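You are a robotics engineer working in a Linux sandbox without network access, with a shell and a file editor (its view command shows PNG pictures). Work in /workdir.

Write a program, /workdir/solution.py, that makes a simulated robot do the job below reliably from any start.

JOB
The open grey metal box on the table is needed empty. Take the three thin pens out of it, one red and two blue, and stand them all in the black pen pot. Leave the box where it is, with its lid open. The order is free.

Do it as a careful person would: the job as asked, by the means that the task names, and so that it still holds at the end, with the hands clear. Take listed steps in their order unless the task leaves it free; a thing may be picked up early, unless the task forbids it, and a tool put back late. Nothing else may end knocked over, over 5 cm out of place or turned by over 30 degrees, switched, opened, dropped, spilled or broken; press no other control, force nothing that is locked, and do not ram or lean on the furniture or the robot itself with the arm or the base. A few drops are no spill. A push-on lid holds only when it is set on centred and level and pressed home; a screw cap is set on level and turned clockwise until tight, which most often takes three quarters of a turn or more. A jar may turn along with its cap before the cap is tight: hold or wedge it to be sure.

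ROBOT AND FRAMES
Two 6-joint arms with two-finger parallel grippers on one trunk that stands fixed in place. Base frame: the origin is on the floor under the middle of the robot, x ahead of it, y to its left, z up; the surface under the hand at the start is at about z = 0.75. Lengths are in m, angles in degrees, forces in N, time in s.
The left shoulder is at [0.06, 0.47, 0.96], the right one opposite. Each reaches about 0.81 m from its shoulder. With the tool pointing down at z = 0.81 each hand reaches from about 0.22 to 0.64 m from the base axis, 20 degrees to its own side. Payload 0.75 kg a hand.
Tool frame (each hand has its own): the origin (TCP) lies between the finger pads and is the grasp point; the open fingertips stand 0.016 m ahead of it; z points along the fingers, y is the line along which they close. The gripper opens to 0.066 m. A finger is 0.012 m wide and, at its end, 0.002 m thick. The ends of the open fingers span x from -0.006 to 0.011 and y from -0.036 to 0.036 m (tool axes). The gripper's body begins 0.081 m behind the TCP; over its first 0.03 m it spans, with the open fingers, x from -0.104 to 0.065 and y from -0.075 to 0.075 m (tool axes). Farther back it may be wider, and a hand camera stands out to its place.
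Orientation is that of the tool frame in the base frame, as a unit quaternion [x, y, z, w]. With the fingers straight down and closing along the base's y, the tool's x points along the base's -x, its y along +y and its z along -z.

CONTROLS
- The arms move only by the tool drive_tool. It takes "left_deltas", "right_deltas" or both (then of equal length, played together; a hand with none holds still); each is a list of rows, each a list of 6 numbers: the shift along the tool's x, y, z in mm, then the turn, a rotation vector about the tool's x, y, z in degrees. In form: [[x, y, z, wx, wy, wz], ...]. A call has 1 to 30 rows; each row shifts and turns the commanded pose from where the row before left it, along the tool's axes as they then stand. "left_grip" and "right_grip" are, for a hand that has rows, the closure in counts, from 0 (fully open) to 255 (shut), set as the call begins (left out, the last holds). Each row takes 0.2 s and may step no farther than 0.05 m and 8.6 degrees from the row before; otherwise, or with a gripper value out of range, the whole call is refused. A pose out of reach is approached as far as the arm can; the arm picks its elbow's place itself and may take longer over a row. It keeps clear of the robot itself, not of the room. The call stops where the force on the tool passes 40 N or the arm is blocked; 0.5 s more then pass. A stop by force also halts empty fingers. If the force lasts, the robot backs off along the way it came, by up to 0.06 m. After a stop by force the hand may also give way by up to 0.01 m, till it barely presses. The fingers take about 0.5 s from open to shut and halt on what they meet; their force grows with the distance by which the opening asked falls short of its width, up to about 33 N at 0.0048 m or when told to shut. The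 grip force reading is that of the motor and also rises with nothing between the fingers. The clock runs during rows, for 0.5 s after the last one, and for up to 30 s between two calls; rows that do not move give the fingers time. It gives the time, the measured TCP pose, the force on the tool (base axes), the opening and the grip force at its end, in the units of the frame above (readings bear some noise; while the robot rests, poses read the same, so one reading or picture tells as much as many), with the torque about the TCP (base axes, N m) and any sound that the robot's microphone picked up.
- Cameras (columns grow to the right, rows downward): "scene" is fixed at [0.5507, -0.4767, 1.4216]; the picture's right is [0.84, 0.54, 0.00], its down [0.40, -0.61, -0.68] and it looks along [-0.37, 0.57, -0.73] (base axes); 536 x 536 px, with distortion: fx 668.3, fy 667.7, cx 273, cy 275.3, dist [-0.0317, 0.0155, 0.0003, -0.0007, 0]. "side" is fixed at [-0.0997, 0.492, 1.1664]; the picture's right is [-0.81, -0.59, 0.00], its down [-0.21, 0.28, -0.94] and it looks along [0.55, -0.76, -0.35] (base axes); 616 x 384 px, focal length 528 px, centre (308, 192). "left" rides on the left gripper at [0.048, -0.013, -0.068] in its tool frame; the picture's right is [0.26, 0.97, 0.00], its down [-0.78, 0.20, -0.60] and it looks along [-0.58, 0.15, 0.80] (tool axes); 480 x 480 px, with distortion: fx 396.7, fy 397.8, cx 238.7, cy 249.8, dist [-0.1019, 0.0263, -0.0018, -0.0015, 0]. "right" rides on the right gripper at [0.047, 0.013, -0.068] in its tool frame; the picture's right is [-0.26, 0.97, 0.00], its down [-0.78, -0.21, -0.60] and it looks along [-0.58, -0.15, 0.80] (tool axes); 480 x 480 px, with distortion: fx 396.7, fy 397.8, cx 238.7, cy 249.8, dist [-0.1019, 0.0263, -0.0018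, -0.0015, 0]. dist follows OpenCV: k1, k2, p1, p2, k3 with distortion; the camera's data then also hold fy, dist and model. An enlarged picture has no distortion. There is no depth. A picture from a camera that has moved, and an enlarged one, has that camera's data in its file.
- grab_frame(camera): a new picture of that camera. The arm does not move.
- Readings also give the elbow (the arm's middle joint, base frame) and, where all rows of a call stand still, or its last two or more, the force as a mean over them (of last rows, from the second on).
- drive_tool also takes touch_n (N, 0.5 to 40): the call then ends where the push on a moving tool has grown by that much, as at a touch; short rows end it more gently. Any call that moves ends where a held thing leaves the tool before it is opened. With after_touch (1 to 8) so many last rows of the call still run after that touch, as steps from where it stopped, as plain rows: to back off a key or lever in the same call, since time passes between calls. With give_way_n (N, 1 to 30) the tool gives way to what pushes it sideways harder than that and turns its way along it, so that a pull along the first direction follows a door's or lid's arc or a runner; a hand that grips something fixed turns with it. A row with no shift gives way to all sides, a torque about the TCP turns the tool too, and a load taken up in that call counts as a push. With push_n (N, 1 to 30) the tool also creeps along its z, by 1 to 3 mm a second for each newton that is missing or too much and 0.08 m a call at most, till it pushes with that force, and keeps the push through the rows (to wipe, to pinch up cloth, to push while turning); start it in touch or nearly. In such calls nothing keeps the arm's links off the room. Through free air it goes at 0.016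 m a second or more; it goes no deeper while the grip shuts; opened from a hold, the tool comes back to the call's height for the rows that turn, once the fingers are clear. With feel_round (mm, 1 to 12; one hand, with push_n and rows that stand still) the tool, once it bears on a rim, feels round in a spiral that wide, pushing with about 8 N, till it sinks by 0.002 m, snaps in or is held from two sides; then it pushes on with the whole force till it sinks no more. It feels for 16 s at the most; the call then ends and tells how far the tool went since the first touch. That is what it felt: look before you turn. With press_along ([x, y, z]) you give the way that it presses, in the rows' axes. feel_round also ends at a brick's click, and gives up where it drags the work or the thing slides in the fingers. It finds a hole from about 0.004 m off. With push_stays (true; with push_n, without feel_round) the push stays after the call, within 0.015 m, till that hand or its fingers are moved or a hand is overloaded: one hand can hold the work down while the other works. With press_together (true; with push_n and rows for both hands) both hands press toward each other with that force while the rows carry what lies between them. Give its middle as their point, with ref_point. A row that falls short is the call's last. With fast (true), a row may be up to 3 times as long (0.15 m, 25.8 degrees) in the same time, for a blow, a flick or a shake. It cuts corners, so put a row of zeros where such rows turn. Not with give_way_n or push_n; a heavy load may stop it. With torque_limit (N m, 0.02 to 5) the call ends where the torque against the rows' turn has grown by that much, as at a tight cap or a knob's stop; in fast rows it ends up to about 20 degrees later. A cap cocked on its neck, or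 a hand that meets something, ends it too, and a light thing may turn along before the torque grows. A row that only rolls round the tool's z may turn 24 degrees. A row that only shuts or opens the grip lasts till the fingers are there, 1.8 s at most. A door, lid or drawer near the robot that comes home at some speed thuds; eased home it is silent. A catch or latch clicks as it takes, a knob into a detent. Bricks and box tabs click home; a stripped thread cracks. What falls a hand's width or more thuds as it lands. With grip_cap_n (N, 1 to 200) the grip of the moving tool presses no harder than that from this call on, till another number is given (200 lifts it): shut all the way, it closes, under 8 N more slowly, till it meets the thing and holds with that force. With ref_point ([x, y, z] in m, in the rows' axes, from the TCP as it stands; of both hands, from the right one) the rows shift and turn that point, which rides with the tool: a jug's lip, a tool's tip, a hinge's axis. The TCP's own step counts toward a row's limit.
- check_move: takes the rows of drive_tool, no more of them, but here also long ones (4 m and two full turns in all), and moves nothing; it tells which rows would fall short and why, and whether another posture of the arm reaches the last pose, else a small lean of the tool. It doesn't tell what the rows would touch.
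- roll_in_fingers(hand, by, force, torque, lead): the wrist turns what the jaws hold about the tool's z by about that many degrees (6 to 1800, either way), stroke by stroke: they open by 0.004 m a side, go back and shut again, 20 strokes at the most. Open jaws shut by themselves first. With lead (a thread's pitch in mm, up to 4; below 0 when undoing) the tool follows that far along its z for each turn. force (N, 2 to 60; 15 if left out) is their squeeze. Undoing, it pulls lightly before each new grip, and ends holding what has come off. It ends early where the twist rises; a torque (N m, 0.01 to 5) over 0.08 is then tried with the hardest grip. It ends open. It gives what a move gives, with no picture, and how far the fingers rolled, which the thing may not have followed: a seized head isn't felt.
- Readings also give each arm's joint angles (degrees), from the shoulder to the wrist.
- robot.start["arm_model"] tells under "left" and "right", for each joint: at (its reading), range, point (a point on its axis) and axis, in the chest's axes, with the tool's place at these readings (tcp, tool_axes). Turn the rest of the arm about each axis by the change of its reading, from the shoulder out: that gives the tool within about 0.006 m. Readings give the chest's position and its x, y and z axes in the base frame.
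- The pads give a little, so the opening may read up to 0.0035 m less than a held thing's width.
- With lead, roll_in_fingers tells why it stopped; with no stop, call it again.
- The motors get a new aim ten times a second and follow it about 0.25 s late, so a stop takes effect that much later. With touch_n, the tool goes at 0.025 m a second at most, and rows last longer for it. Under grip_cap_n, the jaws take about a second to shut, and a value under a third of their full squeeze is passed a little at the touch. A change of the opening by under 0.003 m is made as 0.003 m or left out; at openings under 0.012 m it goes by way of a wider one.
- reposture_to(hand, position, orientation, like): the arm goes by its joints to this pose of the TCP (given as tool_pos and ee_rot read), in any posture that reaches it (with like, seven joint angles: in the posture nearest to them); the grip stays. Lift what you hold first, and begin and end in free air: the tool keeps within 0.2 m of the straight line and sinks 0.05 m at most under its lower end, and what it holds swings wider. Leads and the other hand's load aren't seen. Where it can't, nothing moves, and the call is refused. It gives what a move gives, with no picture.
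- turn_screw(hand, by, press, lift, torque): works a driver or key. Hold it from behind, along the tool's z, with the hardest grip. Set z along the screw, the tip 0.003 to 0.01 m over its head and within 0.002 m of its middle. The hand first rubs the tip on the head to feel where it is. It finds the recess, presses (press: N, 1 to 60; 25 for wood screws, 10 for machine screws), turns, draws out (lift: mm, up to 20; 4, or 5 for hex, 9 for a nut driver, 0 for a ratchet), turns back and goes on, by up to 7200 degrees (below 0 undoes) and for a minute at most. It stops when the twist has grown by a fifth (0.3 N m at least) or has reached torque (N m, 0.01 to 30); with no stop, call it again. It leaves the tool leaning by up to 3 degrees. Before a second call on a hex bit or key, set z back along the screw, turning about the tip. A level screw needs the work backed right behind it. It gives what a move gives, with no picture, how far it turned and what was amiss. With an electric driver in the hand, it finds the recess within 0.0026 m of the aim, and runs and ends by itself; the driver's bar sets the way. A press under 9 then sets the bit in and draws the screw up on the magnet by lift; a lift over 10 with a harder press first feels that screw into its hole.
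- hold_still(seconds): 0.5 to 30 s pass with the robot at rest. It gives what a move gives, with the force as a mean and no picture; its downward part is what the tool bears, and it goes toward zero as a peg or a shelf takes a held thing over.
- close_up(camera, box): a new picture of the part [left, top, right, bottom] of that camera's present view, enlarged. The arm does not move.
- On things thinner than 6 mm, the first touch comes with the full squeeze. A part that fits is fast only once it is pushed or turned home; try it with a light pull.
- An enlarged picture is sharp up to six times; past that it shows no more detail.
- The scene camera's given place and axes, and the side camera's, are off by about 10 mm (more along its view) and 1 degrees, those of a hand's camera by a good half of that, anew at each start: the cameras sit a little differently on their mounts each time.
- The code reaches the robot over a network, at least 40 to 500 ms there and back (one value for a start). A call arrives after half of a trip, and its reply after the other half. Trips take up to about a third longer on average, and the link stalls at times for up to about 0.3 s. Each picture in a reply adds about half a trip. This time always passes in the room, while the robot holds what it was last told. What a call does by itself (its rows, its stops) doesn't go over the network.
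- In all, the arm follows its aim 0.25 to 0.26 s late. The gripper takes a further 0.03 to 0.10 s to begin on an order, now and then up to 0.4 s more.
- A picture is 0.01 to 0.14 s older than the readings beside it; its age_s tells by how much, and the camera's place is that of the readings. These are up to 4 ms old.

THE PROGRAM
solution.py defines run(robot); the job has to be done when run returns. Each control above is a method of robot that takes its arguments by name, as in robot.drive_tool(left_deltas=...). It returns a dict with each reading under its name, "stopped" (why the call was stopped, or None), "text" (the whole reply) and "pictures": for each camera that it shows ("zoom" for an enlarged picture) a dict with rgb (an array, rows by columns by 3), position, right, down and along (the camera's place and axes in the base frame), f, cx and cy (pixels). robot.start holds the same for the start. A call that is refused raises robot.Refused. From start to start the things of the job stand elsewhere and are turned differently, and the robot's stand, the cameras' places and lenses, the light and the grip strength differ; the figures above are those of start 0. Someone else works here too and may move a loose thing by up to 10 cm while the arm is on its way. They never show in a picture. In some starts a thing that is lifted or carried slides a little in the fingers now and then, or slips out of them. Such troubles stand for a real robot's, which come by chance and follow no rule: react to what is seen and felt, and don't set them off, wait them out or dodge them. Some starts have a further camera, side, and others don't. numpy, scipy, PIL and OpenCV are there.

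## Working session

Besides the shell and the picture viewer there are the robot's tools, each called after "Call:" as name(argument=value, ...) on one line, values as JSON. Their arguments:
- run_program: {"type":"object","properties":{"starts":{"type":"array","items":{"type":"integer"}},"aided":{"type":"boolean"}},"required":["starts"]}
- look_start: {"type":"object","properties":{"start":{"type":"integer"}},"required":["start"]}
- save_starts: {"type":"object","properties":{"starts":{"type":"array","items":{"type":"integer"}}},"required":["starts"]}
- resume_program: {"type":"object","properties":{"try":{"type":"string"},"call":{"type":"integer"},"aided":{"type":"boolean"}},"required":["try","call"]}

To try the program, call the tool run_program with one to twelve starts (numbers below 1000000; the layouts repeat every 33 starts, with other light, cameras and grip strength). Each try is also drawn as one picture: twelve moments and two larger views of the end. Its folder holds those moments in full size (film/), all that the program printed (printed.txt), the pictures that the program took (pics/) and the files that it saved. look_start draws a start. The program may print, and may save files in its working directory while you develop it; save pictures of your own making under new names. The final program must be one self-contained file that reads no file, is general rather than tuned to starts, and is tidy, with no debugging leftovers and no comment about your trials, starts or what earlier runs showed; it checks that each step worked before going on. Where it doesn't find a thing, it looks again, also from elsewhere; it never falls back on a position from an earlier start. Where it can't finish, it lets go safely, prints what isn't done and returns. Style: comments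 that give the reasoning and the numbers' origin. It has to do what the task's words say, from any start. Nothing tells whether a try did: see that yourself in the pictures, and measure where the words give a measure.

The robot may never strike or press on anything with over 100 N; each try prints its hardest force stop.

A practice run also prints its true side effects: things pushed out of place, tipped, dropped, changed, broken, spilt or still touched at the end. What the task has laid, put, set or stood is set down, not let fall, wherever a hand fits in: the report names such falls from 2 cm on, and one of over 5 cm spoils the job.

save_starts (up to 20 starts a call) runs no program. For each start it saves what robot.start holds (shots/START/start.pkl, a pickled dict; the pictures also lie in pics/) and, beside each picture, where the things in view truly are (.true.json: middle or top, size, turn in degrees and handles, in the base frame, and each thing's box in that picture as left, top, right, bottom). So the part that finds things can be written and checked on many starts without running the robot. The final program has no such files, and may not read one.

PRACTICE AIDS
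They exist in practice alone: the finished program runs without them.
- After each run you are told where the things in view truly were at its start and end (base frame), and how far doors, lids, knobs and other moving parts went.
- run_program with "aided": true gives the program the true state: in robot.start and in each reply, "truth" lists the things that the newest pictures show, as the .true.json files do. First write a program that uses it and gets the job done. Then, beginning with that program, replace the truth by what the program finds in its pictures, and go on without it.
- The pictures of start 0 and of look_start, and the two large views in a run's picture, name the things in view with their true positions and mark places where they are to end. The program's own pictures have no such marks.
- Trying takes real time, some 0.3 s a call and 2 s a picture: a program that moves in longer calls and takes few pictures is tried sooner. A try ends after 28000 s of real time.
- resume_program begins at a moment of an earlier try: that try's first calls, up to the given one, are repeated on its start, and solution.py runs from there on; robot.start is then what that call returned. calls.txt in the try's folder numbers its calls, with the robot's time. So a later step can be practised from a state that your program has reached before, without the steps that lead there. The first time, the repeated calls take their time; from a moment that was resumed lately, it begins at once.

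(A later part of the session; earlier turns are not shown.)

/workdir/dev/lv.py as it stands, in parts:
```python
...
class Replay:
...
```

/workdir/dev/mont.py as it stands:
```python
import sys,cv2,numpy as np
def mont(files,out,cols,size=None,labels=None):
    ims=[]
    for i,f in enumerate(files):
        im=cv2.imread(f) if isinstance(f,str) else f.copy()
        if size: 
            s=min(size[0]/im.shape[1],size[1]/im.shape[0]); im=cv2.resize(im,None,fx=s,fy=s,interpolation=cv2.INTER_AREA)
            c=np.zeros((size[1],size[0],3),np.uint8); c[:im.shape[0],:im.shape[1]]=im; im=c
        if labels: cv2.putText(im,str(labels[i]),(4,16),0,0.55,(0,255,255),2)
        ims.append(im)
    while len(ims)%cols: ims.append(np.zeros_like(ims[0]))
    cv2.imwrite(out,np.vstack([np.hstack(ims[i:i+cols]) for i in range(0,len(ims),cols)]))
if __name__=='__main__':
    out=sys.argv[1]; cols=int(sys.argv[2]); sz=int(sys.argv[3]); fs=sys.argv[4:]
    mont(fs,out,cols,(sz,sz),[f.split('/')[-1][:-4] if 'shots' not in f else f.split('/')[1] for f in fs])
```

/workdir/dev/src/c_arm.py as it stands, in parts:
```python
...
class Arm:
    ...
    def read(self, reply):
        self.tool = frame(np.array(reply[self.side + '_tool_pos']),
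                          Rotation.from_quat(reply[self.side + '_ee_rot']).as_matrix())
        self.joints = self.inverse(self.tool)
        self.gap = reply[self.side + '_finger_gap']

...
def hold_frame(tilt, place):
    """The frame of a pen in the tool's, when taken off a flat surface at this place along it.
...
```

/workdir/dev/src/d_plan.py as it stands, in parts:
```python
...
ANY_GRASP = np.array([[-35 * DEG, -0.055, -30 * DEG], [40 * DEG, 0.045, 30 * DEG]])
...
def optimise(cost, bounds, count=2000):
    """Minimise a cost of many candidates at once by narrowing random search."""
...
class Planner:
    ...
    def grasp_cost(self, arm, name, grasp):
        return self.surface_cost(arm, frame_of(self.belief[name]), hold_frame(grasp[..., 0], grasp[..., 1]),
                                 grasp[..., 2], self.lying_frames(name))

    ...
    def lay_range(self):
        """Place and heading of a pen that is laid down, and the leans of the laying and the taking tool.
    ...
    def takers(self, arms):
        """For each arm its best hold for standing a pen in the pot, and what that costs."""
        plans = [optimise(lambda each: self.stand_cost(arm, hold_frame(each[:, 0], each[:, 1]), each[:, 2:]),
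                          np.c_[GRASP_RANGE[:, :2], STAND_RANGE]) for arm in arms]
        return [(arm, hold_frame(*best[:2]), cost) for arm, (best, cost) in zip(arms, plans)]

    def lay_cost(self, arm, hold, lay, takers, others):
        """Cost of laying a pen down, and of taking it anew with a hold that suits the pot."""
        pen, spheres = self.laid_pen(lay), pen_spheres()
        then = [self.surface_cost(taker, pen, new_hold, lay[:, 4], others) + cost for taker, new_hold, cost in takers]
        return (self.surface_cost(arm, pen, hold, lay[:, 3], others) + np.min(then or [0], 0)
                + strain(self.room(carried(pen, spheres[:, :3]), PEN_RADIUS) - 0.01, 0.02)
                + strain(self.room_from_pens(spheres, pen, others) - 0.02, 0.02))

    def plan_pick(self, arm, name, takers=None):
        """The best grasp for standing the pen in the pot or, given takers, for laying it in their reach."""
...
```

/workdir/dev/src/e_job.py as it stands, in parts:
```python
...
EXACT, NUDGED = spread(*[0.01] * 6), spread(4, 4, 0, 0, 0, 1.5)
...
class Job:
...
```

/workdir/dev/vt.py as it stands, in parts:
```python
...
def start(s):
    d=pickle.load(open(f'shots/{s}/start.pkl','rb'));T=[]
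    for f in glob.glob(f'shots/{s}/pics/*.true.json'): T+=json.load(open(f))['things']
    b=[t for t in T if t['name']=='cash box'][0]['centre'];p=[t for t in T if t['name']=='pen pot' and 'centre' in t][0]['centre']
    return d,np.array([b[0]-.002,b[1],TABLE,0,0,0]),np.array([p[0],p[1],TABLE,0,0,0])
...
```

```bash
cd /workdir && sed -n 1,330p dev/src/e_job.py
```

```text
# ---------------------------------------------------------------------------- finding things

def spread(x, y, z, roll, pitch, yaw):
    """Standard deviations of a pose, given in mm and deg."""
    return np.array([x / 1000, y / 1000, z / 1000, roll * DEG, pitch * DEG, yaw * DEG])


# As the robot's description gives them.
FIXED_ERROR, HAND_ERROR = spread(9, 9, 9, 1, 1, 1), spread(7, 7, 7, 3.5, 3.5, 3.5)
MOUNT_ERROR, MOVED = spread(6, 4, 7, 0.5, 0.5, 0.5), spread(55, 55, 0.5, 0.1, 0.1, 10)
EXACT, NUDGED = spread(*[0.01] * 6), spread(4, 4, 0, 0, 0, 1.5)
# Between the pads a pen can slide along itself and swivel, but hardly move sideways.
IN_FINGERS = spread(8, 1.5, 3, 0.1, 7, 2.5)
# Heights of the barrel's two ends when a pen lies across another one or on the box's rim.
PROPS = np.array([[0.015, 0.005], [0.005, 0.015], [0.042, 0.015], [0.015, 0.042], [0.05, 0.05]])

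Found = namedtuple('Found', 'match guess sigma')


def axes_in(picture):
    return Rotation.from_matrix(np.c_[picture['right'], picture['down'], picture['along']]).as_matrix()


def is_good(match):
    # Things in plain view reach a share of 0.7 to 1; outlines laid on anything else stay under 0.5.
    return match.share > 0.55 and match.score > 5


def best_of(finds):
    return max(finds, key=lambda found: found.match.score)


def pen_pose(middle, way):
    return np.r_[middle, 0, -np.arcsin(unit(way)[2]), np.arctan2(way[1], way[0])]


class Eyes:
    """Takes pictures and keeps the belief up to date with them."""

    def __init__(self, robot, table):
        self.robot, self.table, self.belief = robot, table, table.belief
        self.fixed = [name for name in ('scene', 'side') if name in robot.start['pictures']]
        for name in self.fixed:
            self.belief.start(name, 0, FIXED_ERROR)
        for side in ('left', 'right'):
            self.belief.start(side, 0, HAND_ERROR)

    def grab(self, camera):
        return self.robot.grab_frame(camera=camera)['pictures'][camera]

    def calibrate(self, arm):
        """Find where the hand's camera truly sits, from the outline of the fingers."""
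        belief, found = Belief(), 0
        belief.start('mount', 0, MOUNT_ERROR)
        belief.start('fingers', 0, EXACT)
        for gap in (0.03, 0.045, 0.022, 0.038):
            arm.set_gap(gap)
            picture = self.grab(arm.side)
            eye = np.array(picture['position'], float)
            view = View(picture, 'mount', eye, axes_in(picture), eye).within(arm.tool)
            match = Matcher(view, lambda eye, _: finger_outline(eye, arm.gap),
                            *belief.pair('mount', 'fingers')[1:]).best(8000)
            if match.share > 0.8:
                belief.absorb('mount', 'fingers', match)
                found += 1
            if found == 2:
                break
        arm.eye, arm.eye_axes = view.true_pose(belief['mount'])

    def fixed_view(self, camera):
        picture = self.grab(camera)
        eye = np.array(picture['position'], float)
        return View(picture, camera, eye, axes_in(picture), eye)

    def hand_view(self, arm):
        """A picture of the hand's camera, without what the fingers cover."""
        camera = arm.tool @ frame(arm.eye, arm.eye_axes)
        view = View(self.grab(arm.side), arm.side, camera[:3, 3], camera[:3, :3], arm.tool[:3, 3])
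        for side in (1, -1):
            front, front_edge, back, back_edge = finger_edges(arm.gap, side)
            corners = [front, back, front + 0.07 * front_edge, back + 0.075 * back_edge,
                       front + 0.07 * front_edge * [1, 0.2, 1]]
            view.cover(view.pixels(np.zeros(12), carried(arm.tool, np.array(corners))))
        return view

    def still_views(self, arms):
        """Views of the fixed cameras and of these parked hands."""
        yield from map(self.fixed_view, self.fixed)
        yield from map(self.hand_view, arms)

    def pixels(self, view, points):
        return view.pixels(np.r_[self.belief[view.camera], np.zeros(6)], points)

    def unhidden(self, outline_of):
        """An outline without the parts that the box hides."""
        def shape(eye, pose):
            outline = outline_of(eye)
            if 'box' not in self.belief:
                return outline
            points, eye = (to_local(self.belief['box'], to_world(pose, each)) for each in (outline.points, eye))
            return outline.without(behind_box(points, eye))
        return shape

    def pen_shape(self, colour):
        return self.unhidden(lambda eye: pen_outline(eye, colour))

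    def fit(self, view, name, shape):
        return Matcher(view, shape, *self.belief.pair(view.camera, name)[1:]).best(2500)

    def seek(self, view, shape, guess, sigma, samples=2500):
        """Look for a thing afresh, round a guess of its pose."""
        trial = copy.deepcopy(self.belief)
        trial.start('new', guess, sigma)
        return Found(Matcher(view, shape, *trial.pair(view.camera, 'new')[1:]).best(samples), guess, sigma)

    def adopt(self, view, name, found):
        self.belief.start(name, found.guess, found.sigma)
        self.belief.absorb(view.camera, name, found.match)

    def find(self, view, name, far=True):
        """Whether box or pot shows: where it was, where it may have been moved to, or (at first) anywhere."""
        shape = self.unhidden(pot_outline) if name == 'pot' else lambda eye, _: box_outline(eye)
        if name in self.belief:
            near = self.fit(view, name, shape)
            moved = self.seek(view, shape, self.belief[name], MOVED, 6000) if far and near.share < 0.8 else None
            if moved and is_good(moved.match) and moved.match.score > max(near.score + 5, 10):
                self.adopt(view, name, moved)
                return True
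            if is_good(near):
                self.belief.absorb(view.camera, name, near)
            return is_good(near)
        places = np.array(list(itertools.product((0.35, 0.5), np.arange(-0.3, 0.31, 0.15), [TABLE])))
        places = places[lookup(view.open, self.pixels(view, places)) > 0]
        for yaw in np.array([0, 35, -35, 70, -70] if name == 'box' else [0]) * DEG if len(places) else []:
            found = best_of(self.seek(view, shape, np.r_[place, 0, 0, yaw], MOVED, 6000) for place in places)
            # Once more round the result, so that the guess does not pull it aside.
            found = self.seek(view, shape, found.match.mean[6:] * [1, 1, 0, 0, 0, 1] + [0, 0, TABLE, 0, 0, 0], MOVED, 6000)
            if is_good(found.match) and found.match.score > 14:
                self.adopt(view, name, found)
                return True
        return False

    def streaks(self, view, colour):
        """The ends of the streaks of a colour, as they would lie at the height of the box's floor."""
        pot = self.belief['pot'][:3]
        grid = np.stack(np.meshgrid(np.arange(0.15, 0.8, 0.001), np.arange(-0.6, 0.6, 0.001), [TABLE + 0.009]), -1)[:, :, 0]
        outside_pot = copy.copy(view)
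        outside_pot.open = view.open.copy()
        ring = turn(Z, np.arange(12) * 30 * DEG) @ X
        outside_pot.cover(self.pixels(view, pot + np.r_[ring * POT_RADIUS, ring * (POT_RADIUS + 0.012) + 0.13 * Z]))
        mask = lookup(outside_pot.coloured(colour), self.pixels(view, grid))
        mask = cv2.morphologyEx(mask, cv2.MORPH_CLOSE, np.ones((7, 7)))  # bridges the steel ring
        _, labels, stats, _ = cv2.connectedComponentsWithStats(mask)
        for label in np.flatnonzero((stats[:, 4] > 120) & (stats[:, 4] < 2500)):  # a barrel is 800 square mm
            points = grid[labels == label]
            middle = points.mean(0)
            along = np.linalg.svd(points - middle, full_matrices=False)[2][0]
            reach, width = (points - middle) @ along, np.ptp(points @ np.cross(Z, along))
            if 0.004 < width < 0.025 and 1.5 * width < np.ptp(reach) < 0.14:
                yield middle + np.outer([reach.min(), reach.max()], along)

    def explain(self, view, colour, ends):
        """The pen that best explains a streak: a flat one, or else one that is propped up."""
        eye, shape = view.true_pose(self.belief[view.camera])[0], self.pen_shape(colour)
        level = self.table.rest_height(ends.mean(0))

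        def seek(ends, heights, sigma):
            start, end = eye + (ends - eye) * ((level + heights - eye[2]) / (ends[:, 2] - eye[2]))[:, None]
            # A streak that is too short may be any part of the barrel.
            doubt = 12 + 500 * abs(BARREL_END - BARREL_START - np.linalg.norm(end - start))
            middle = (start + end - unit(end - start) * (BARREL_START + BARREL_END)) / 2
            return self.seek(view, shape, pen_pose(middle, end - start), sigma + spread(doubt, doubt, 0, 0.1, 0, 7))

        def crosses_wall(found):
            tips = to_world(found.match.mean[6:], PEN_CORNERS * X)
            return self.table.over_box(tips, -0.008).any() and not self.table.over_box(tips, 0.004).all()

        flat = max((seek(way, np.zeros(2), spread(0, 0, 0.7, 0, 0.5, 0)) for way in (ends, ends[::-1])),
                   key=lambda found: found.match.score - 8 * crosses_wall(found))
        if flat.match.share > 0.8 or self.table.over_box(ends, 0.08).sum() == 0:
            return flat
        propped = best_of(seek(way, heights, spread(0, 0, 10, 0, 8, 0)) for way in (ends, ends[::-1]) for heights in PROPS)
        return propped if propped.match.score > flat.match.score + 2 else flat

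    def lying_pens(self, view, colour):
        finds = (self.explain(view, colour, ends) for ends in self.streaks(view, colour))
        return [found for found in finds if is_good(found.match) and found.match.share > 0.62]

    def find_pens(self, view):
        """Look anew for the pens that are not in the pot."""
        self.table.lying.clear()
        for colour in self.table.missing():
            for number, found in enumerate(self.lying_pens(view, colour)):
                self.table.lying[f'{colour} {number}'] = colour
                self.adopt(view, f'{colour} {number}', found)

    def track_pen(self, view, name):
        """Whether a lying pen shows: where it was, or else near there."""
        def distance(place):
            return np.linalg.norm(place - self.belief[name][:3])

        lying = self.table.lying
        self.belief.loosen(name, NUDGED)
        match = self.fit(view, name, self.pen_shape(lying[name]))
        if is_good(match) and match.share > 0.8:
            self.belief.absorb(view.camera, name, match)
            return True
        finds = [found for found in self.lying_pens(view, lying[name]) if distance(found.match.mean[6:9]) < 0.13]
        if finds:
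            self.adopt(view, name, min(finds, key=lambda found: distance(found.match.mean[6:9])))
            for twin in [each for each in lying if each != name and distance(self.belief[each][:3]) < 0.02]:
                del lying[twin]
        return bool(finds)

    def measure_hold(self, view, held):
        """How the pen sits in the fingers now, or None. The pen is then left out of the view."""
        pen = held.arm.tool @ held.hold
        match = Matcher(view.within(pen), lambda eye, _: pen_outline(eye, held.colour), np.zeros(12),
                        np.diag(np.r_[spread(0.5, 0.5, 0.5, 0.1, 0.1, 0.1), IN_FINGERS] ** 2)).best(4000)
        if match.share < 0.7 or match.score < 2:  # the fingers hide much of the pen
            return None
        view.cover(view.pixels(np.zeros(12), carried(pen @ frame_of(match.mean[6:]), PEN_CORNERS)))
        return held.hold @ frame_of(match.mean[6:])

    def track_held(self, view, held):
        """Whether the held pen shows in another camera's view. If so, it tells the hand's error."""
        origin = frame(held.arm.tool[:3, 3], np.eye(3))
        pen = np.linalg.inv(origin) @ held.arm.tool @ held.hold

        def shape(eye, _):
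            outline = pen_outline(carried(np.linalg.inv(pen), eye[None])[0], held.colour)
            outline.points, outline.along = carried(pen, outline.points), outline.along @ pen[:3, :3].T
            return outline

        match = self.fit(view.within(origin), held.arm.side, shape)
        if is_good(match):
            self.belief.absorb(view.camera, held.arm.side, match)
        return is_good(match)

    def pens_in_pot(self, view, colours):
        """Colour and frame (from the pot's origin) of as many of these pens as show in the pot."""
        pot, pens = self.belief['pot'][:3], []
        poses = leaning_pen(np.arange(8) * 45 * DEG, np.array([[REST_LEAN], [8 * DEG]])).reshape(-1, 4, 4)
        barrel = np.array([x * X + 0.003 * out for x in np.linspace(BARREL_START, RING, 8) for out in (Y, Z, -Y, -Z)])
        for colour in colours:
            finds = [self.seek(view, lambda eye, _: pen_outline(eye, colour), pen_pose(pot + pose[:3, 3], pose[:3, 0]),
                               spread(10, 10, 3, 0.1, 8, 22)) for pose in poses]
            # The mesh and the other pens offer edges enough, so the barrel's colour has to be there too.
            finds = [found for found in finds if found.match.score > 4
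                     and lookup(view.coloured(colour), view.pixels(found.match.mean, barrel)).mean() > 0.4]
            if finds:
                state = best_of(finds).match.mean
                view.cover(view.pixels(state, PEN_CORNERS), margin=0)
                pens.append((colour, shifted(frame_of(state[6:]), -pot)))
        return pens


# ---------------------------------------------------------------------------- the job

Held = namedtuple('Held', 'arm colour hold tries')
ATTEMPTS = 18  # three pens, each perhaps laid down on the way, and a dozen troubles
PATIENCE = 3  # tries of the same thing in the same way


class Job:
    def __init__(self, robot):
        self.robot, self.belief = robot, Belief()
        self.table = Planner(self.belief)
        self.eyes = Eyes(robot, self.table)
        self.arms = [Arm(robot, 'left'), Arm(robot, 'right')]
        self.parked = {}  # arm: the point that its camera looks at
        self.held = None
        self.failures = []  # arm and place of each pick that failed

    # ---- moving

    def other(self, arm):
        return self.arms[arm is self.arms[0]]

    def true_tool(self, arm):
        error = self.belief[arm.side]
        return frame(arm.tool[:3, 3] + error[:3], axes_of(error) @ arm.tool[:3, :3])

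    def move(self, arm, path, **options):
        before = arm.joints
        self.parked.pop(arm, None)
        stopped = arm.follow(path, **options)
        # The hand's error changes with posture: by about 3 mm and 1 deg over half a radian.
        self.belief.fade(arm.side, 0.997 * np.exp(-((arm.joints - before) ** 2).sum() / 4), HAND_ERROR)
        if stopped:
            raise Trouble(f'the {arm.side} arm was stopped: {stopped}')

    def travel(self, arm, tool):
        """Go to a distant tool frame, where the hand's error is not known yet."""
        hold = self.held.hold if self.held and self.held.arm is arm else None
        self.move(arm, self.table.plan_route(arm, arm.inverse(tool), hold), step=0.045)

    def straight_path(self, arm, tool):
        """Joint angles that take the true tool straight to a frame, or None if it can't get there so."""
        error = self.belief[arm.side]
        shift = tool[:3, 3] - error[:3] - arm.tool[:3, 3]
        twist = Rotation.from_matrix(axes_of(error).T @ tool[:3, :3] @ arm.tool[:3, :3].T).as_rotvec()
        count = int(max(np.linalg.norm(shift) / 0.015, np.linalg.norm(twist) / (3 * DEG))) + 1
        shares = np.linspace(0, 1, count + 1)[1:, None]
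        path = arm.inverse(frame(arm.tool[:3, 3] + shares * shift,
                                 Rotation.from_rotvec(shares * twist).as_matrix() @ arm.tool[:3, :3]))
        steady = abs(np.diff(np.r_[[arm.joints], path], axis=0)).max() < 40 * DEG
        return path if steady and joint_margin(path).min() > -5 * DEG else None

    def slide(self, arm, tool, pressing=False):
        path = self.straight_path(arm, tool)
        if path is None:
            raise Trouble(f'the {arm.side} arm is at the end of its reach')
        self.move(arm, path, pressing=pressing)

    def approach(self, arm, tool):
        """Go to a frame: straight if it is near, else by a planned route. Returns whether it was near."""
        near = are_near(self.true_tool(arm), tool, 0.045, 25 * DEG) and self.straight_path(arm, tool) is not None
        (self.slide if near else self.travel)(arm, tool)
        return near

    def press(self, arm, tool, depth):
        """Aim at a frame's place, but just so far below the height that the hand has."""
        self.slide(arm, shifted(tool, (self.true_tool(arm)[2, 3] - tool[2, 3] - depth) * Z), pressing=True)

    def lower(self, arm, tools):
        """Go down through these frames till the hand is held up. Returns its height over the last one.
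```

```bash
cd /workdir && sed -n 331,620p dev/src/e_job.py; cat dev/src/z_dev.py; cat dev/t7.py
```

```text
        The arm is a spring of about 1 N/mm. It may lag by 9 mm in free air too, but then it follows on.
        """
        for tool in tools:
            self.slide(arm, tool, pressing=True)
            height = self.true_tool(arm)[2, 3]
            if height > tool[2, 3] + 0.008:
                self.slide(arm, shifted(tool, -0.005 * Z), pressing=True)
                if self.true_tool(arm)[2, 3] > height - 0.002:
                    self.press(arm, tool, 0.002)  # takes the push off
                    break
        return self.true_tool(arm)[2, 3] - tools[-1][2, 3]

    def park(self, arm):
        """Take an empty hand out of the way, to watch the pot from there."""
        target = self.belief['pot'][:3] + POT_RIM * Z if 'pot' in self.belief else np.array([0.43, 0, TABLE + 0.05])
        if arm not in self.parked or np.linalg.norm(self.parked[arm] - target) > 0.12:
            self.travel(arm, self.table.plan_park(arm, target, np.array(self.robot.start['pictures']['scene']['position'])))
            arm.set_gap(FULL_GAP)
            self.parked[arm] = target

    # ---- looking round

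    def close_views(self):
        """Views of the hands' cameras from place after place over the table."""
        targets = [self.belief[name][:3] for name in ('box', 'pot') if name in self.belief]
        targets += [np.array([x, y, TABLE]) for y in (0.0, 0.2, -0.2, 0.4, -0.4) for x in (0.35, 0.55)]
        for target in targets:
            tool, cost, arm = min(((*self.table.plan_view(arm, target), arm) for arm in self.arms), key=lambda plan: plan[1])
            if cost < IMPOSSIBLE:
                self.park(self.other(arm))
                self.travel(arm, tool)
                yield self.eyes.hand_view(arm)

    def look_into_pot(self, view, colours):
        pens = self.eyes.pens_in_pot(view, colours)
        self.table.seen_in_pot = Counter(colour for colour, _ in pens)
        if len(pens) >= len(self.table.standing):
            self.table.standing = pens

    def survey(self):
        """Look from more and more places till a pen shows lying about, or all show in the pot."""
        table, unseen = self.table, ['box', 'pot']
        for arm in self.arms:
            self.park(arm)
        for view in itertools.chain(self.eyes.still_views(self.arms), self.close_views()):
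            shown = [name for name in ('box', 'pot') if self.eyes.find(view, name)]
            unseen = [name for name in unseen if name not in shown]
            if unseen:
                continue
            self.eyes.find_pens(view)
            for name in list(table.lying):
                if all(self.misses(arm, name) >= PATIENCE for arm in self.arms):
                    del table.lying[name]
            if table.lying:
                return
            # A pen that slipped may have fallen into the pot, and one may have hidden another.
            if 'pot' in shown and np.linalg.norm(view.eye - self.belief['pot'][:3]) < 0.4:
                before = table.seen_in_pot
                self.look_into_pot(view, PENS.elements())
                table.seen_in_pot |= before
                if not self.table.missing():
                    return

    # ---- handling pens

    def check_held(self, arm):
        # A pen is 0.010 m thick, 0.012 with its clip, and the pads give by up to 0.0035.
        if not 0.005 < arm.gap < 0.016:
            raise Trouble(f'there is no pen in the {arm.side} hand')

    def misses(self, arm, name):
        """How often this arm has failed to take a pen from where this one lies."""
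        return sum(np.linalg.norm(place - self.belief[name][:3]) < 0.03 for each, place in self.failures if each is arm)

    def choose(self, arms, names):
        """The easiest pick. A pen is laid down on the way only if that is clearly easier."""
        plans = []
        for relay in (False, True):
            takers = self.table.takers(self.arms) if relay else None
            for arm, name in itertools.product(arms, names):
                grasp, cost = self.table.plan_pick(arm, name, takers)
                if cost < IMPOSSIBLE and self.misses(arm, name) < PATIENCE:
                    plans.append((cost + 2 * relay + self.misses(arm, name), arm, name, grasp))
            plans.sort(key=lambda plan: plan[0])
            if plans and plans[0][0] < 3:
                break
        if not plans:
            self.failures += [(arm, self.belief[name][:3]) for arm in arms for name in names] * PATIENCE
            raise Trouble('no hand can take a pen')
        return plans[0][1:]

    def look_at_pen(self, arm, name, close=False):
        view = self.eyes.hand_view(arm)
        self.belief.loosen('box', NUDGED / 2)
        # From close by, too little of the box shows to be sure of it.
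        if not self.eyes.find(view, 'box', far=not close) and not close and self.table.over_box(self.belief[name][:3]):
            raise Trouble('the box is not where it was')
        if not self.eyes.track_pen(view, name):
            raise Trouble('the pen is not where it was')

    def pick(self, arm, name, grasp):
        """Take a lying pen and lift it."""
        def tool():
            return surface_tool(frame_of(self.belief[name]), hold_frame(*grasp[:2]), grasp[2])

        self.failures.append((arm, self.belief[name][:3]))  # taken back once the pen is held
        self.park(self.other(arm))
        arm.set_gap(PICK_GAP)
        self.travel(arm, backed_off(tool(), PICK_LOOKS[0]))
        for _ in range(3):
            self.look_at_pen(arm, name)
            if self.table.grasp_cost(arm, name, grasp) > 3:
                grasp = self.choose([arm], [name])[2]
            if are_near(backed_off(tool(), PICK_LOOKS[0]), self.true_tool(arm), 0.035, 20 * DEG):
                break
            self.approach(arm, backed_off(tool(), PICK_LOOKS[0]))
        self.slide(arm, backed_off(tool(), PICK_LOOKS[1]))
        before = tool()
        self.look_at_pen(arm, name, close=True)
        if not are_near(before, tool(), 0.025, 15 * DEG):
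            raise Trouble('the pen is not where it was')
        self.slide(arm, backed_off(tool(), 0.018))
        self.slide(arm, tool(), pressing=True)
        # The fingertips must get past the pen's middle, so they are sent a little into what it lies on.
        # A leaning hand rests on one finger, and can go deeper once that has come nearer to the pen.
        for gap in (0.018, 0):
            self.press(arm, tool(), 0.004)
            arm.set_gap(gap)
        self.check_held(arm)
        self.failures.pop()
        self.held = Held(arm, self.table.lying.pop(name), hold_frame(*grasp[:2]), 0)
        self.slide(arm, shifted(tool(), LIFT * Z))

    def look_at_hand(self):
        """Check the held pen. Returns the view past it."""
        self.check_held(self.held.arm)
        view = self.eyes.hand_view(self.held.arm)
        hold = self.eyes.measure_hold(view, self.held)
        if hold is not None:
            self.held = self.held._replace(hold=hold)
        return view

    def watch(self):
        """Measure pot and held pen together, so that the errors of hand and cameras drop out."""
        own, pot_seen, pen_seen = self.look_at_hand(), 0, 0
        self.belief.loosen('pot', NUDGED)
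        for view in self.eyes.still_views([self.other(self.held.arm)]):
            pot_seen += self.eyes.find(view, 'pot')
            pen_seen += self.eyes.track_held(view, self.held)
            if min(pot_seen, pen_seen) >= 2:
                break
        if not pot_seen:
            raise Trouble('the pot is not in sight')
        if not pen_seen and not self.eyes.find(own, 'pot', far=False):
            raise Trouble('the pen does not show together with the pot')

    def stand(self, stand):
        """Stand the held pen in the pot."""
        table, arm, colour = self.table, self.held.arm, self.held.colour
        self.travel(arm, table.stand_tools(self.held.hold, stand)[0])
        for _ in range(4):
            self.watch()
            stand, cost = table.plan_stand(arm, self.held.hold, near=stand)
            if cost >= IMPOSSIBLE:
                raise Trouble('the pot is out of reach from this side')
            hover, tool = table.stand_tools(self.held.hold, stand)
            if self.approach(arm, hover):
                break
        else:
            raise Trouble('the pen does not come to rest over the pot')
        depths = np.array([0.01, 0.028, 0.046, 0.062, 0.078, POT_RIM - POT_FLOOR])
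        short = self.lower(arm, [shifted(hover, (tool - hover)[:3, 3] * share) for share in (depths + HOVER) / (depths[-1] + HOVER)])
        self.check_held(arm)
        # The last try may leave the pen to slide the rest of the way, down along one that is under it.
        if short > (0.015 if self.held.tries < PATIENCE else 0.04):
            table.blocked.append(stand[0])
            raise Trouble('something is in the way in the pot')
        pot = self.belief['pot'][:3]
        for view in self.eyes.still_views([self.other(arm)]):
            if self.eyes.find(view, 'pot'):
                break
        if np.linalg.norm(self.belief['pot'][:3] - pot) > 0.02:
            raise Trouble('the pot is not where it was')
        arm.set_gap(RELEASE_GAP)
        self.held = None
        if sum(each == colour for each, _ in table.standing) == PENS[colour]:  # this one had come out again
            table.standing = [pen for pen in table.standing if pen[0] != colour]
        table.standing.append((colour, shifted(table.stand_pen(stand), -pot)))
        for tool in way_out(self.true_tool(arm)):
            self.slide(arm, tool)
        arm.set_gap(FULL_GAP)
        view = self.eyes.hand_view(arm)
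        self.belief.loosen('pot', NUDGED)
        self.look_into_pot(view, [colour for colour, _ in table.standing] if self.eyes.find(view, 'pot') else [])

    def lay_down(self):
        """Lay the held pen down, if possible where it can be taken with a hold that suits the pot."""
        table, arm, hold = self.table, self.held.arm, self.held.hold
        for takers in (table.takers(self.arms), []):
            lay, cost = optimise(lambda each: table.lay_cost(arm, hold, each, takers, table.lying_frames()), table.lay_range())
            if cost < IMPOSSIBLE:
                break
        else:
            raise Trouble('there is no place to lay the pen down')
        tool = surface_tool(table.laid_pen(lay), hold, lay[3])
        self.travel(arm, shifted(tool, LIFT * Z))
        self.slide(arm, shifted(tool, 0.02 * Z))
        self.lower(arm, [shifted(tool, height * Z) for height in np.arange(0.004, -0.03, -0.007)])
        arm.set_gap(PICK_GAP)
        self.held = None
        table.lying.clear()
        self.slide(arm, backed_off(tool, PICK_LOOKS[0]))

    def put_away(self):
        self.look_at_hand()
        stand, cost = self.table.plan_stand(self.held.arm, self.held.hold)
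        self.held = self.held._replace(tries=self.held.tries + 1)
        if cost < IMPOSSIBLE and self.held.tries <= PATIENCE:
            self.stand(stand)
        else:
            self.lay_down()

    # ---- the whole

    def recover(self):
        """Get the hands clear after a trouble, keeping a pen that is still held."""
        self.table.lying.clear()
        if self.held and self.held.arm.gap < 0.005:
            self.held = None
        for arm in self.arms:
            if arm not in self.parked:
                if not self.held and arm.gap < PICK_GAP - 0.005:
                    arm.set_gap(RELEASE_GAP)
                # Straight up, as far as that goes: 0.15 m takes a pen out of the pot.
                rise = np.clip(TABLE + 0.27 - arm.tool[2, 3], 0, 0.15)
                for share in (1, 0.7, 0.4, 0.2):
                    path = self.straight_path(arm, shifted(self.true_tool(arm), share * rise * Z))
                    if path is not None and joint_margin(path[-1]) > min(joint_margin(arm.joints) - DEG, 0):
                        self.move(arm, path)
                        break

    def next_pen(self):
        """Deal with one pen. Returns whether there may be more to do."""
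        if not self.held:
            if not self.table.lying:
                self.survey()
            if not self.table.lying:
                return False
            self.pick(*self.choose(self.arms, self.table.lying))
        self.put_away()
        return bool(self.table.missing())

    def stand_clear(self):
        if self.held:
            self.lay_down()
        for arm in self.arms:
            self.park(arm)

    def repeat(self, step, attempts):
        """Do a step till it has no more to do, getting clear after each trouble. Returns the last trouble."""
        trouble = None
        for _ in range(attempts):
            try:
                if trouble:
                    self.recover()
                trouble = None
                if not step():
                    break
            except Trouble as caught:
                trouble = caught
        return trouble

    def do(self):
        for arm in self.arms:
            self.eyes.calibrate(arm)
        trouble = self.repeat(self.next_pen, ATTEMPTS)
        if trouble:
            self.repeat(self.recover, 1)
        trouble = self.repeat(self.stand_clear, 3) or trouble
        if self.table.missing():
            print('Not done: not seen in the pot:', ', '.join(f'a {colour} pen' for colour in self.table.missing().elements()))
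        if trouble:
            print('Last trouble:', trouble)


def run(robot):
    Job(robot).do()


# ======== development only
import pickle, time, traceback, os
_out = open('say.txt', 'w', buffering=1)
def say(*a): print(*a, file=_out)
np.set_printoptions(precision=1, suppress=True, linewidth=220)
_U = np.r_[[1e3] * 3, [57.3] * 3]
_log, _views, _ctx = [], [], dict(truth=None, t0=time.time(), clock=0)
class _Spy:
    def __init__(s, robot):
        s._r = robot; s.start = robot.start; s.Refused = robot.Refused; _log.append(('start', {}, robot.start))
    def __getattr__(s, name):
        def call(**kw):
            r = getattr(s._r, name)(**kw); _log.append((name, kw, r)); _ctx['clock'] = r.get('clock', _ctx['clock'])
            if r.get('truth'): _ctx['truth'] = r['truth']
            if r.get('stopped'): say('   STOPPED', r['stopped'])
            for l in r.get('text', '').split('\n'):
                if 'leant' in l or 'touch' in l: say('   NOTE', l); _ctx.setdefault('troubles', []).append(f'{len(_log) - 1}:{l[:60]}')
            if r.get('sound') or 'sound' in r.get('text', '') : say('   SOUND', [l for l in r['text'].split('\n') if 'sound' in l])
            return r
        return call
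def _wrap(cls, name, after):
    f = getattr(cls, name)
    def g(s, *a, **k):
        r = f(s, *a, **k); after(s, r, *a, **k); return r
    setattr(cls, name, g)
def _enter(cls, name, text):
    f = getattr(cls, name)
    def g(s, *a, **k):
        say(f'[{len(_log) - 1} t={_ctx["clock"]:.0f}] {name}', text(s, *a, **k)); return f(s, *a, **k)
    setattr(cls, name, g)
def _canvas(v):
    if not _views or _views[-1][0] is not v:
        _flush()
        im = np.clip(v.rgb[..., ::-1] * 1.4, 0, 255).astype(np.uint8).copy(); im[v.open == 0] = im[v.open == 0] * 0.7
        _views.append((v, im, len(_log) - 1))
    return _views[-1][1]
def _flush():
    while _views:
        v, im, n = _views.pop(); cv2.putText(im, f'{n} {v.camera}', (4, 16), 0, 0.55, (0, 255, 255), 2); cv2.imwrite(f'v{n:03d}.jpg', im)
def _matched(s, m, samples):
    im = _canvas(s.view); d = np.linalg.solve(s.root, m.mean - s.mean); s.trace(d)
    if m.score > 3:
        for u in s.pixels(d):
            if np.abs(u).max() < 2000: cv2.circle(im, tuple(int(x) for x in np.round(u * 8)), 6, (0, 255, 0) if is_good(m) else (255, 0, 255), -1, cv2.LINE_AA, 3)
        say(f'   fit@{len(_log) - 1} {s.view.camera} {sorted(set(s.outline.kinds))[-1] if len(s.outline.kinds) else ""} sc {m.score:.1f} sh {m.share:.2f} chi {np.linalg.norm(d):.1f} cam', m.mean[:6] * _U, 'obj', m.mean[6:] * _U)
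    else: say(f'   fit@{len(_log) - 1} none {m.score:.1f} {m.share:.2f}')
_wrap(Matcher, 'best', _matched)
def _followed(s, r, path, **k):
    want = s.forward(path[-1])[0]
    say(f'   go@{len(_log) - 1} {s.side} n{len(path)} p', s.tool[:3, 3] * 1e3, 'err', (s.tool[:3, 3] - want[:3, 3]) * 1e3, 'dq', (s.joints - path[-1]) / DEG, 'q', np.round(s.joints / DEG).astype(int), 'lead', s.lead / DEG, 'F', _log[-1][2][s.side + '_force'], 'gap', s.gap)
_wrap(Arm, 'follow', _followed)
_wrap(Arm, 'set_gap', lambda s, r, g: say(f'   gap@{len(_log) - 1}', s.side, g, '->', s.gap))
_wrap(Planner, 'plan_stand', lambda s, r, *a, **k: say('   plan_stand', r[0] * [57.3, 57.3, 57.3, 1e3, 1e3], 'cost %.2f' % r[1]))
_wrap(Planner, 'plan_pick', lambda s, r, arm, name, taker=None: r[1] < 100 and say('   plan_pick', arm.side, name, bool(taker), r[0] * [57.3, 1e3, 57.3], 'cost %.2f' % r[1]))
def _truth(s, r, *a, **k):
    if _ctx['truth']: say('   truth', [(t['name'][-3:], t['centre'], t['yaw'], t['tilt']) for t in _ctx['truth'] if t['name'] in ('pen', 'pen pot', 'cash box') and 'centre' in t]); _ctx['truth'] = None
_wrap(Eyes, 'grab', _truth)
_wrap(Job, 'choose', lambda s, r, *a: say('   CHOSE', r[0].side, r[1], s.table.lying[r[1]], s.belief[r[1]] * _U, r[2] * [57.3, 1e3, 57.3]))
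_wrap(Job, 'lower', lambda s, r, *a: say('   LOWERED short %.1f' % (r * 1e3)))
_wrap(Job, 'watch', lambda s, r: say('   WATCHED pen', (s.true_tool(s.held.arm) @ s.held.hold)[:3, 3] * 1e3, 'pot', s.belief['pot'][:2] * 1e3))
_wrap(Eyes, 'pens_in_pot', lambda s, r, v, c: say('   INPOT', len(r), 'of', len(s.table.standing), [(c, (f[:3, 3] + s.belief['pot'][:3]) * 1e3, round(np.arccos(-f[2, 0]) / DEG), round(np.arctan2(f[1, 0], f[0, 0]) / DEG)) for c, f in r]))
_wrap(Eyes, 'find_pens', lambda s, r, v: say('   PENS', [(n, s.table.lying[n], s.belief[n] * _U) for n in s.table.lying]))
for _n in ('pick', 'stand', 'lay_down', 'survey', 'recover', 'put_away'):
    if hasattr(Job, _n): _enter(Job, _n, lambda s, *a, **k: '')
def _grip(s, r):
    t = [t for t in _log[-1][2].get('truth') or [] if t['name'] == 'pen']
    if not _ctx.get('looked') is s.held.arm or _ctx.get('picked'): _ctx.setdefault('grips', []).append(f"{s.held.arm.side[0]}{_ctx['lean']:.0f}/{s.held.arm.gap * 1e3:.1f}/{(np.linalg.inv(_ctx['hold']) @ s.held.hold)[2, 3] * 1e3:.1f}")
    _ctx['looked'] = s.held.arm; _ctx['picked'] = False
def _picked(s, r, arm, name, grasp): _ctx.update(picked=True, hold=s.held.hold, lean=grasp[2] / DEG)
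_wrap(Job, 'pick', _picked); _wrap(Job, 'look_at_hand', _grip)
_wrap(Job, 'lower', lambda s, r, a, t: t[0][2, 3] > 0.85 and _ctx.setdefault('shorts', []).append(round(r * 1e3)))
_init = Trouble.__init__
def _trouble(s, *a): say(f'[{len(_log) - 1}] TROUBLE', *a); _ctx.setdefault('troubles', []).append(f'{len(_log) - 1}:{"LOST" if "left the tool" in a[0] else a[0][:50]}'); _init(s, *a)
Trouble.__init__ = _trouble
_run = run
def run(robot):
    try: _run(_Spy(robot))
    except Exception:
        say(traceback.format_exc()); print(traceback.format_exc()[-300:])
    finally:
        _flush(); pickle.dump(_log, open('log.pkl', 'wb'))
        print(f'calls {len(_log) - 1} clock {_ctx["clock"]:.0f} real {time.time() - _ctx["t0"]:.0f}', *_ctx.get('grips', ''), _ctx.get('shorts', ''), _ctx.get('troubles', [])[:8] or '')
exec(open('/workdir/dev/lv.py').read())
import vt
for s in map(int,sys.argv[1:]):
    d,b,p=vt.start(s);job=Job(Replay([(0,0,d)]));B=job.belief;P=job.planner
    B.start('box',b,EXACT);B.start('pot',p,EXACT)
    for arm in job.arms: arm.eye=np.array([.048,-.013*np.sign(arm.shoulder[1]),-.068])
    for k,y in enumerate((-.05,0,.05)): B.start(f'p{k}',b+[0,y,.009,0,0,0],EXACT);P.lying[f'p{k}']='blue'
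    t=time.time();out=''
    for n in P.lying:
        g,c,arm=min([(*P.plan_pick(a,n),a) for a in job.arms],key=lambda x:x[1])
        if c<100:
            st,c2=P.plan_stand(arm,hold_frame(*g[:2]));out+=f' | {arm.side[0]} {c:.1f} g{g[0]/DEG:.0f},{g[1]*1e3:.0f} s{(st[0]/DEG+180)%360-180:.0f},{st[1]/DEG:.0f},{st[2]/DEG:.0f}'
        else:
            T=P.takers(job.arms);g,c,arm=min([(*P.plan_pick(a,n,T),a) for a in job.arms],key=lambda x:x[1]);out+=f' | RELAY {arm.side[0]} {c:.1f}'
    print(s,b[:2]*1e3,p[:2]*1e3,out,f'{time.time()-t:.0f}s')
```

```bash
cd /workdir && sed -i 's/job.planner/job.table/' dev/t7.py && (OMP_NUM_THREADS=1 python dev/t7.py $(seq 0 16) > /tmp/a.txt 2>&1 & OMP_NUM_THREADS=1 python dev/t7.py $(seq 17 32) > /tmp/b.txt 2>&1; wait); cat /tmp/a.txt /tmp/b.txt | cut -c1-150
```

```text
0 [400.  50.] [ 377. -154.]  | r 0.0 g7,-48 s-74,19,-0 | l 0.2 g10,-45 s96,16,-0 | l 0.2 g10,-45 s96,16,-0 5s
1 [450.  70.] [ 475. -155.]  | r 0.5 g12,-42 s-178,19,1 | r 1.5 g17,-35 s180,18,2 | l 1.6 g16,-44 s103,5,-9 5s
2 [500. 228.] [414. -94.]  | l 0.0 g7,-49 s146,19,1 | l 0.0 g8,-47 s145,19,-1 | l 0.0 g8,-47 s145,19,-1 5s
3 [575. 150.] [475. -45.]  | l 0.4 g14,-43 s154,18,-0 | l 0.1 g9,-47 s154,19,-1 | l 0.0 g9,-46 s153,19,-1 5s
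4 [450.   7.] [ 350. -262.]  | r 0.0 g6,-49 s-59,20,0 | r 0.3 g8,-46 s-54,19,1 | r 1.2 g15,-37 s-66,19,-2 5s
5 [496. 100.] [564. -97.]  | l 1.5 g10,-48 s116,7,-7 | l 1.5 g12,-45 s116,6,-5 | l 1.5 g12,-45 s116,6,-5 5s
6 [496.  50.] [ 471. -235.]  | r 0.7 g14,-38 s-115,19,-1 | r 1.7 g25,-28 s174,19,-1 | RELAY l 103.6 8s
7 [450. 175.] [484. -61.]  | l 0.1 g9,-48 s152,18,1 | l 0.1 g7,-49 s152,18,1 | l 0.1 g6,-49 s152,20,1 5s
8 [500. 239.] [438.  37.]  | l 0.0 g7,-49 s-173,19,-0 | l 0.0 g6,-49 s172,19,0 | l 0.0 g5,-50 s-177,19,-0 5s
9 [450. 242.] [347.   4.]  | l 0.1 g13,-44 s95,18,-0 | l 0.0 g12,-45 s99,18,1 | l 0.1 g8,-48 s100,18,2 5s
10 [450. 168.] [365. -35.]  | l 0.0 g7,-49 s144,19,0 | l 0.0 g7,-49 s144,19,0 | l 0.0 g11,-45 s72,19,-0 5s
11 [358.  50.] [ 418. -224.]  | r 0.0 g5,-50 s153,20,0 | r 0.2 g6,-49 s-105,19,-0 | r 1.1 g8,-44 s154,20,-1 5s
12 [450. 246.] [545. -68.]  | l 0.5 g3,-50 s148,14,1 | l 0.4 g6,-49 s149,12,1 | l 0.4 g6,-50 s150,14,4 5s
13 [416. 150.] [ 377. -156.]  | l 0.2 g7,-49 s137,17,1 | l 0.2 g5,-50 s97,18,-1 | l 0.2 g6,-49 s97,16,-0 5s
14 [450. -10.] [ 326. -249.]  | r 0.0 g7,-49 s-54,19,-0 | r 0.2 g9,-47 s-79,19,0 | r 0.9 g16,-36 s-88,19,2 5s
15 [385. 150.] [265. -68.]  | l 0.0 g13,-44 s88,18,0 | l 0.1 g14,-42 s86,19,-1 | l 0.1 g14,-41 s86,19,0 5s
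16 [450. -72.] [ 436. -344.]  | r 0.0 g9,-47 s133,19,-0 | r 0.0 g7,-49 s161,19,0 | r 0.1 g11,-45 s157,19,0 5s
17 [427. 150.] [ 413. -136.]  | l 0.1 g6,-50 s140,18,0 | l 0.2 g5,-50 s140,16,1 | l 0.2 g6,-50 s140,16,1 5s
18 [450. 231.] [ 380. -128.]  | l 0.1 g11,-46 s142,18,2 | l 0.1 g10,-46 s144,19,1 | l 0.1 g10,-47 s94,18,-1 5s
19 [432.  50.] [ 310. -202.]  | r 0.1 g9,-48 s-66,19,-0 | l 0.4 g9,-47 s91,14,-1 | l 0.4 g10,-46 s92,12,-0 5s
20 [500. -27.] [ 562. -218.]  | r 0.1 g9,-47 s179,19,-0 | r 0.4 g12,-41 s-176,19,-1 | r 1.2 g20,-32 s171,19,2 5s
21 [369.  50.] [ 384. -318.]  | r 0.0 g12,-44 s140,19,-0 | r 0.3 g8,-47 s129,19,0 | r 1.2 g16,-36 s117,20,2 5s
22 [450. -36.] [ 375. -358.]  | r 0.0 g10,-45 s116,19,-0 | r 0.0 g7,-49 s120,19,-1 | r 0.4 g11,-43 s114,19,1 5s
23 [450. 291.] [401.  22.]  | l 0.0 g6,-50 s180,19,-0 | l 0.0 g7,-49 s177,19,0 | l 0.0 g6,-49 s167,19,0 5s
24 [405. 100.] [ 319. -183.]  | l 0.4 g9,-47 s89,18,-5 | l 0.5 g8,-49 s87,19,-8 | l 0.4 g9,-46 s90,18,-5 5s
25 [450.  17.] [ 402. -183.]  | r 0.0 g12,-45 s139,19,0 | r 0.5 g10,-45 s142,19,0 | l 0.9 g7,-46 s132,12,1 5s
26 [519.  50.] [ 516. -194.]  | r 1.0 g26,-27 s138,19,1 | r 2.4 g24,-31 s143,19,-0 | RELAY r 106.2 8s
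27 [453. 150.] [ 504. -142.]  | l 1.1 g6,-50 s139,9,3 | l 1.1 g6,-50 s139,9,3 | l 1.1 g13,-44 s141,6,3 5s
28 [417.  50.] [ 364. -178.]  | r 0.1 g10,-46 s-55,19,-0 | l 0.6 g13,-41 s134,13,0 | l 0.4 g11,-45 s136,13,2 5s
29 [450.   7.] [ 397. -350.]  | r 0.0 g8,-48 s114,19,0 | r 0.3 g8,-48 s143,19,0 | r 1.2 g15,-36 s170,19,-2 5s
30 [502.  50.] [ 429. -192.]  | r 0.8 g20,-32 s157,19,-1 | l 1.6 g12,-42 s134,6,5 | l 1.1 g7,-49 s135,9,8 5s
31 [450. -79.] [ 404. -280.]  | r 0.0 g6,-50 s143,19,0 | r 0.0 g7,-49 s165,19,-0 | r 0.0 g10,-46 s158,19,1 5s
32 [531. 100.] [ 615. -123.]  | RELAY r 3.1 | RELAY l 102.4 | RELAY l 118.1 14s
```

```bash
cd /workdir && cat > dev/t10.py <<'EOF'
exec(open('/workdir/dev/lv.py').read())
import vt
for s in map(int,sys.argv[1:]):
    d,b,p=vt.start(s);job=Job(Replay([(0,0,d)]));B=job.belief;P=job.table
    B.start('box',b,EXACT);B.start('pot',p,EXACT)
    for arm in job.arms: arm.eye=np.array([.048,-.013*np.sign(arm.shoulder[1]),-.068])
    print(s,b*1e3,p*1e3)
    T=P.takers(job.arms); print(' takers',[(a.side,round(c,1)) for a,h,c in T])
    for k,y in enumerate((-.05,0,.05)):
        P.lying.clear()
        B.start(f'p{k}',b+[0,y,.009,0,0,0],EXACT);P.lying[f'p{k}']='blue';n=f'p{k}'
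        for arm in job.arms:
            g,c=optimise(lambda e:P.grasp_cost(arm,n,e),ANY_GRASP)
            g2,c2=P.plan_pick(arm,n)
            def cost(each):
                hold, rest = hold_frame(each[:, 0], each[:, 1]), each[:, 3:]
                return P.grasp_cost(arm, n, each) + P.lay_cost(arm, hold, rest, T, [])
            e,c3=optimise(cost,np.c_[ANY_GRASP,P.lay_range()])
            print(' ',n,arm.side,'any grasp %.1f'%c,g*[57.3,1e3,57.3],'direct %.1f'%c2,'relay %.1f'%c3,e*[57.3,1e3,57.3,1e3,1e3,57.3,57.3,57.3])
EOF
OMP_NUM_THREADS=1 python dev/t10.py 6 26 32
```

```text
6 [496.  50. 750.   0.   0.   0.] [ 471. -235.  750.    0.    0.    0.]
 takers [('left', np.float64(106.8)), ('right', np.float64(0.0))]
  p0 left any grasp 0.4 [ 24.6 -26.3  -7.9] direct 115.5 relay 104.1 [ 15.    4.6 -19.2 498.8  55.8  37.8 -12.2   2.3]
  p0 right any grasp 0.4 [ 24.3 -26.5   7.9] direct 0.7 relay 0.4 [  22.2  -28.1    9.3  445.4 -133.9    6.6   -1.3   -0.8]
  p1 left any grasp 0.0 [ 23.7 -26.9  -1.9] direct 108.8 relay 2.8 [ 14.4   3.3  -8.7 509.9  86.3  67.4 -11.9 -11.1]
  p1 right any grasp 1.3 [ 24.3 -27.2  15.7] direct 1.7 relay 1.3 [  24.5  -26.9   16.   444.  -135.5    3.7   -1.8    1.2]
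  p2 left any grasp 0.0 [ 19.8 -29.1   0. ] direct 108.4 relay 102.9 [ 12.2 -17.4  -4.4 489.4  74.5  43.7  -7.9  -8.6]
  p2 right any grasp 103.9 [ 35.8 -49.   23.8] direct 107.8 relay 104.0 [  39.5  -47.3   25.1  441.2 -136.5    2.8   -3.4   -6.4]
26 [519.  50. 750.   0.   0.   0.] [ 516. -194.  750.    0.    0.    0.]
 takers [('left', np.float64(106.1)), ('right', np.float64(0.0))]
  p0 left any grasp 0.6 [ 25.6 -26.   -9.8] direct 115.4 relay 106.9 [ 22.5 -27.9  -9.6 527.1  42.9 -55.6   3.7  -1.5]
  p0 right any grasp 0.6 [ 26.1 -25.7   9.8] direct 1.0 relay 1.3 [  19.3  -31.5   14.5  464.1 -134.7   29.8   -0.4   -7.5]
  p1 left any grasp 0.1 [ 24.  -26.6  -3.5] direct 107.1 relay 3.4 [ 10.2 -16.2 -10.6 523.6  51.6  52.8 -18.    4.7]
  p1 right any grasp 2.0 [ 21.5 -31.4  18.9] direct 2.4 relay 3.0 [  15.3  -37.7   22.7  464.  -138.2   30.1   -3.2  -13.5]
  p2 left any grasp 0.0 [ 21.7 -29.2   0. ] direct 113.6 relay 106.2 [ 15.5 -35.9  -2.4 526.3  65.8 -56.1   1.9   0.9]
  p2 right any grasp 105.0 [ 37.6 -55.   29. ] direct 130.9 relay 106.2 [  35.   -55.    28.5  464.2 -129.6   -5.1    6.4   -4.9]
32 [531. 100. 750.   0.   0.   0.] [ 615. -123.  750.    0.    0.    0.]
 takers [('left', np.float64(115.9)), ('right', np.float64(0.0))]
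  p0 left any grasp 0.2 [ 24.6 -26.3  -4.5] direct 124.4 relay 116.1 [ 25.8 -25.5  -5.  544.2  93.8 -62.    1.6  -2.3]
  p0 right any grasp 102.5 [ 25.4 -29.2  17.9] direct 103.1 relay 3.1 [  19.4  -37.6   22.4  486.2 -132.    66.2   -0.7    0.9]
  p1 left any grasp 0.0 [ 23.4 -27.1  -0.2] direct 119.9 relay 115.9 [ 18.7 -31.6   0.3 535.6 103.4 -71.8   2.4   0.6]
  p1 right any grasp 115.5 [ 18.5 -20.1  28. ] direct 130.4 relay 117.0 [  23.   -24.3   21.3  476.  -126.9  -56.9   16.8    6. ]
  p2 left any grasp 0.0 [ 13.6 -20.2   0. ] direct 118.8 relay 115.9 [ 17.8 -25.    1.5 533.6 109.5 -76.2   2.6   2.2]
  p2 right any grasp 128.3 [ 23.  -55.   12.7] direct 131.7 relay 128.3 [  22.9  -55.    12.8  476.  -133.    76.4    0.1   -1.3]
```

```bash
cd /workdir && ls shots/32 shots/32/pics; python dev/mont.py /tmp/m.png 3 440 shots/32/pics/*scene.png shots/26/pics/*scene.png shots/6/pics/*scene.png shots/3/pics/*scene.png shots/5/pics/*scene.png shots/20/pics/*scene.png; cat shots/32/pics/*scene.true.json | head -c 2500
```

```text
shots/32:
pics
start.pkl

shots/32/pics:
000_left.json
000_left.png
000_left.true.json
000_right.json
000_right.png
000_right.true.json
000_scene.json
000_scene.png
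000_scene.true.json
000_side.json
000_side.png
000_side.true.json
{"time_s": 0.0, "things": [{"name": "pen", "centre": [0.531, 0.05, 0.759], "size": [0.142, 0.012, 0.01], "yaw": 0.0, "tilt": 0, "foot_top_z": [0.754, 0.764], "box": [121, 419, 252, 440]}, {"name": "pen pot", "top": [0.615, -0.123, 0.754], "size": [0.055, 0.055], "yaw": -2.0}, {"name": "pen", "centre": [0.531, 0.1, 0.759], "size": [0.142, 0.012, 0.01], "yaw": 0.0, "tilt": 0, "foot_top_z": [0.754, 0.764], "box": [119, 452, 257, 474]}, {"name": "pen", "centre": [0.531, 0.15, 0.759], "size": [0.142, 0.012, 0.01], "yaw": 0.0, "tilt": 0, "foot_top_z": [0.754, 0.764], "box": [117, 489, 264, 514]}, {"name": "cash box hook", "centre": [0.44, 0.189, 0.782], "handles": [[0.433, 0.198, 0.782]], "moves": "turns", "axis": [-1.0, 0.0, 0.0], "pivot": [0.443, 0.165, 0.78], "now": 70.0, "shut_open": [0.0, 70.0], "box": [280, 481, 308, 526]}, {"name": "pen pot", "centre": [0.615, -0.123, 0.799], "size": [0.08, 0.08, 0.098], "yaw": -2.0, "tilt": 0, "foot_top_z": [0.75, 0.848], "box": [73, 265, 149, 366]}, {"name": "cash box", "centre": [0.533, 0.1, 0.776], "size": [0.25, 0.175, 0.053], "yaw": -90.0, "tilt": 0, "foot_top_z": [0.75, 0.803], "box": [89, 350, 287, 553]}, {"name": "cash box lid", "centre": [0.661, 0.1, 0.883], "handles": [[0.668, 0.1, 0.974]], "moves": "turns", "axis": [0.0, 1.0, 0.0], "pivot": [0.617, 0.1, 0.803], "now": 105.0, "shut_open": [0.0, 105.0], "box": [-5, 240, 105, 551]}]}
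```

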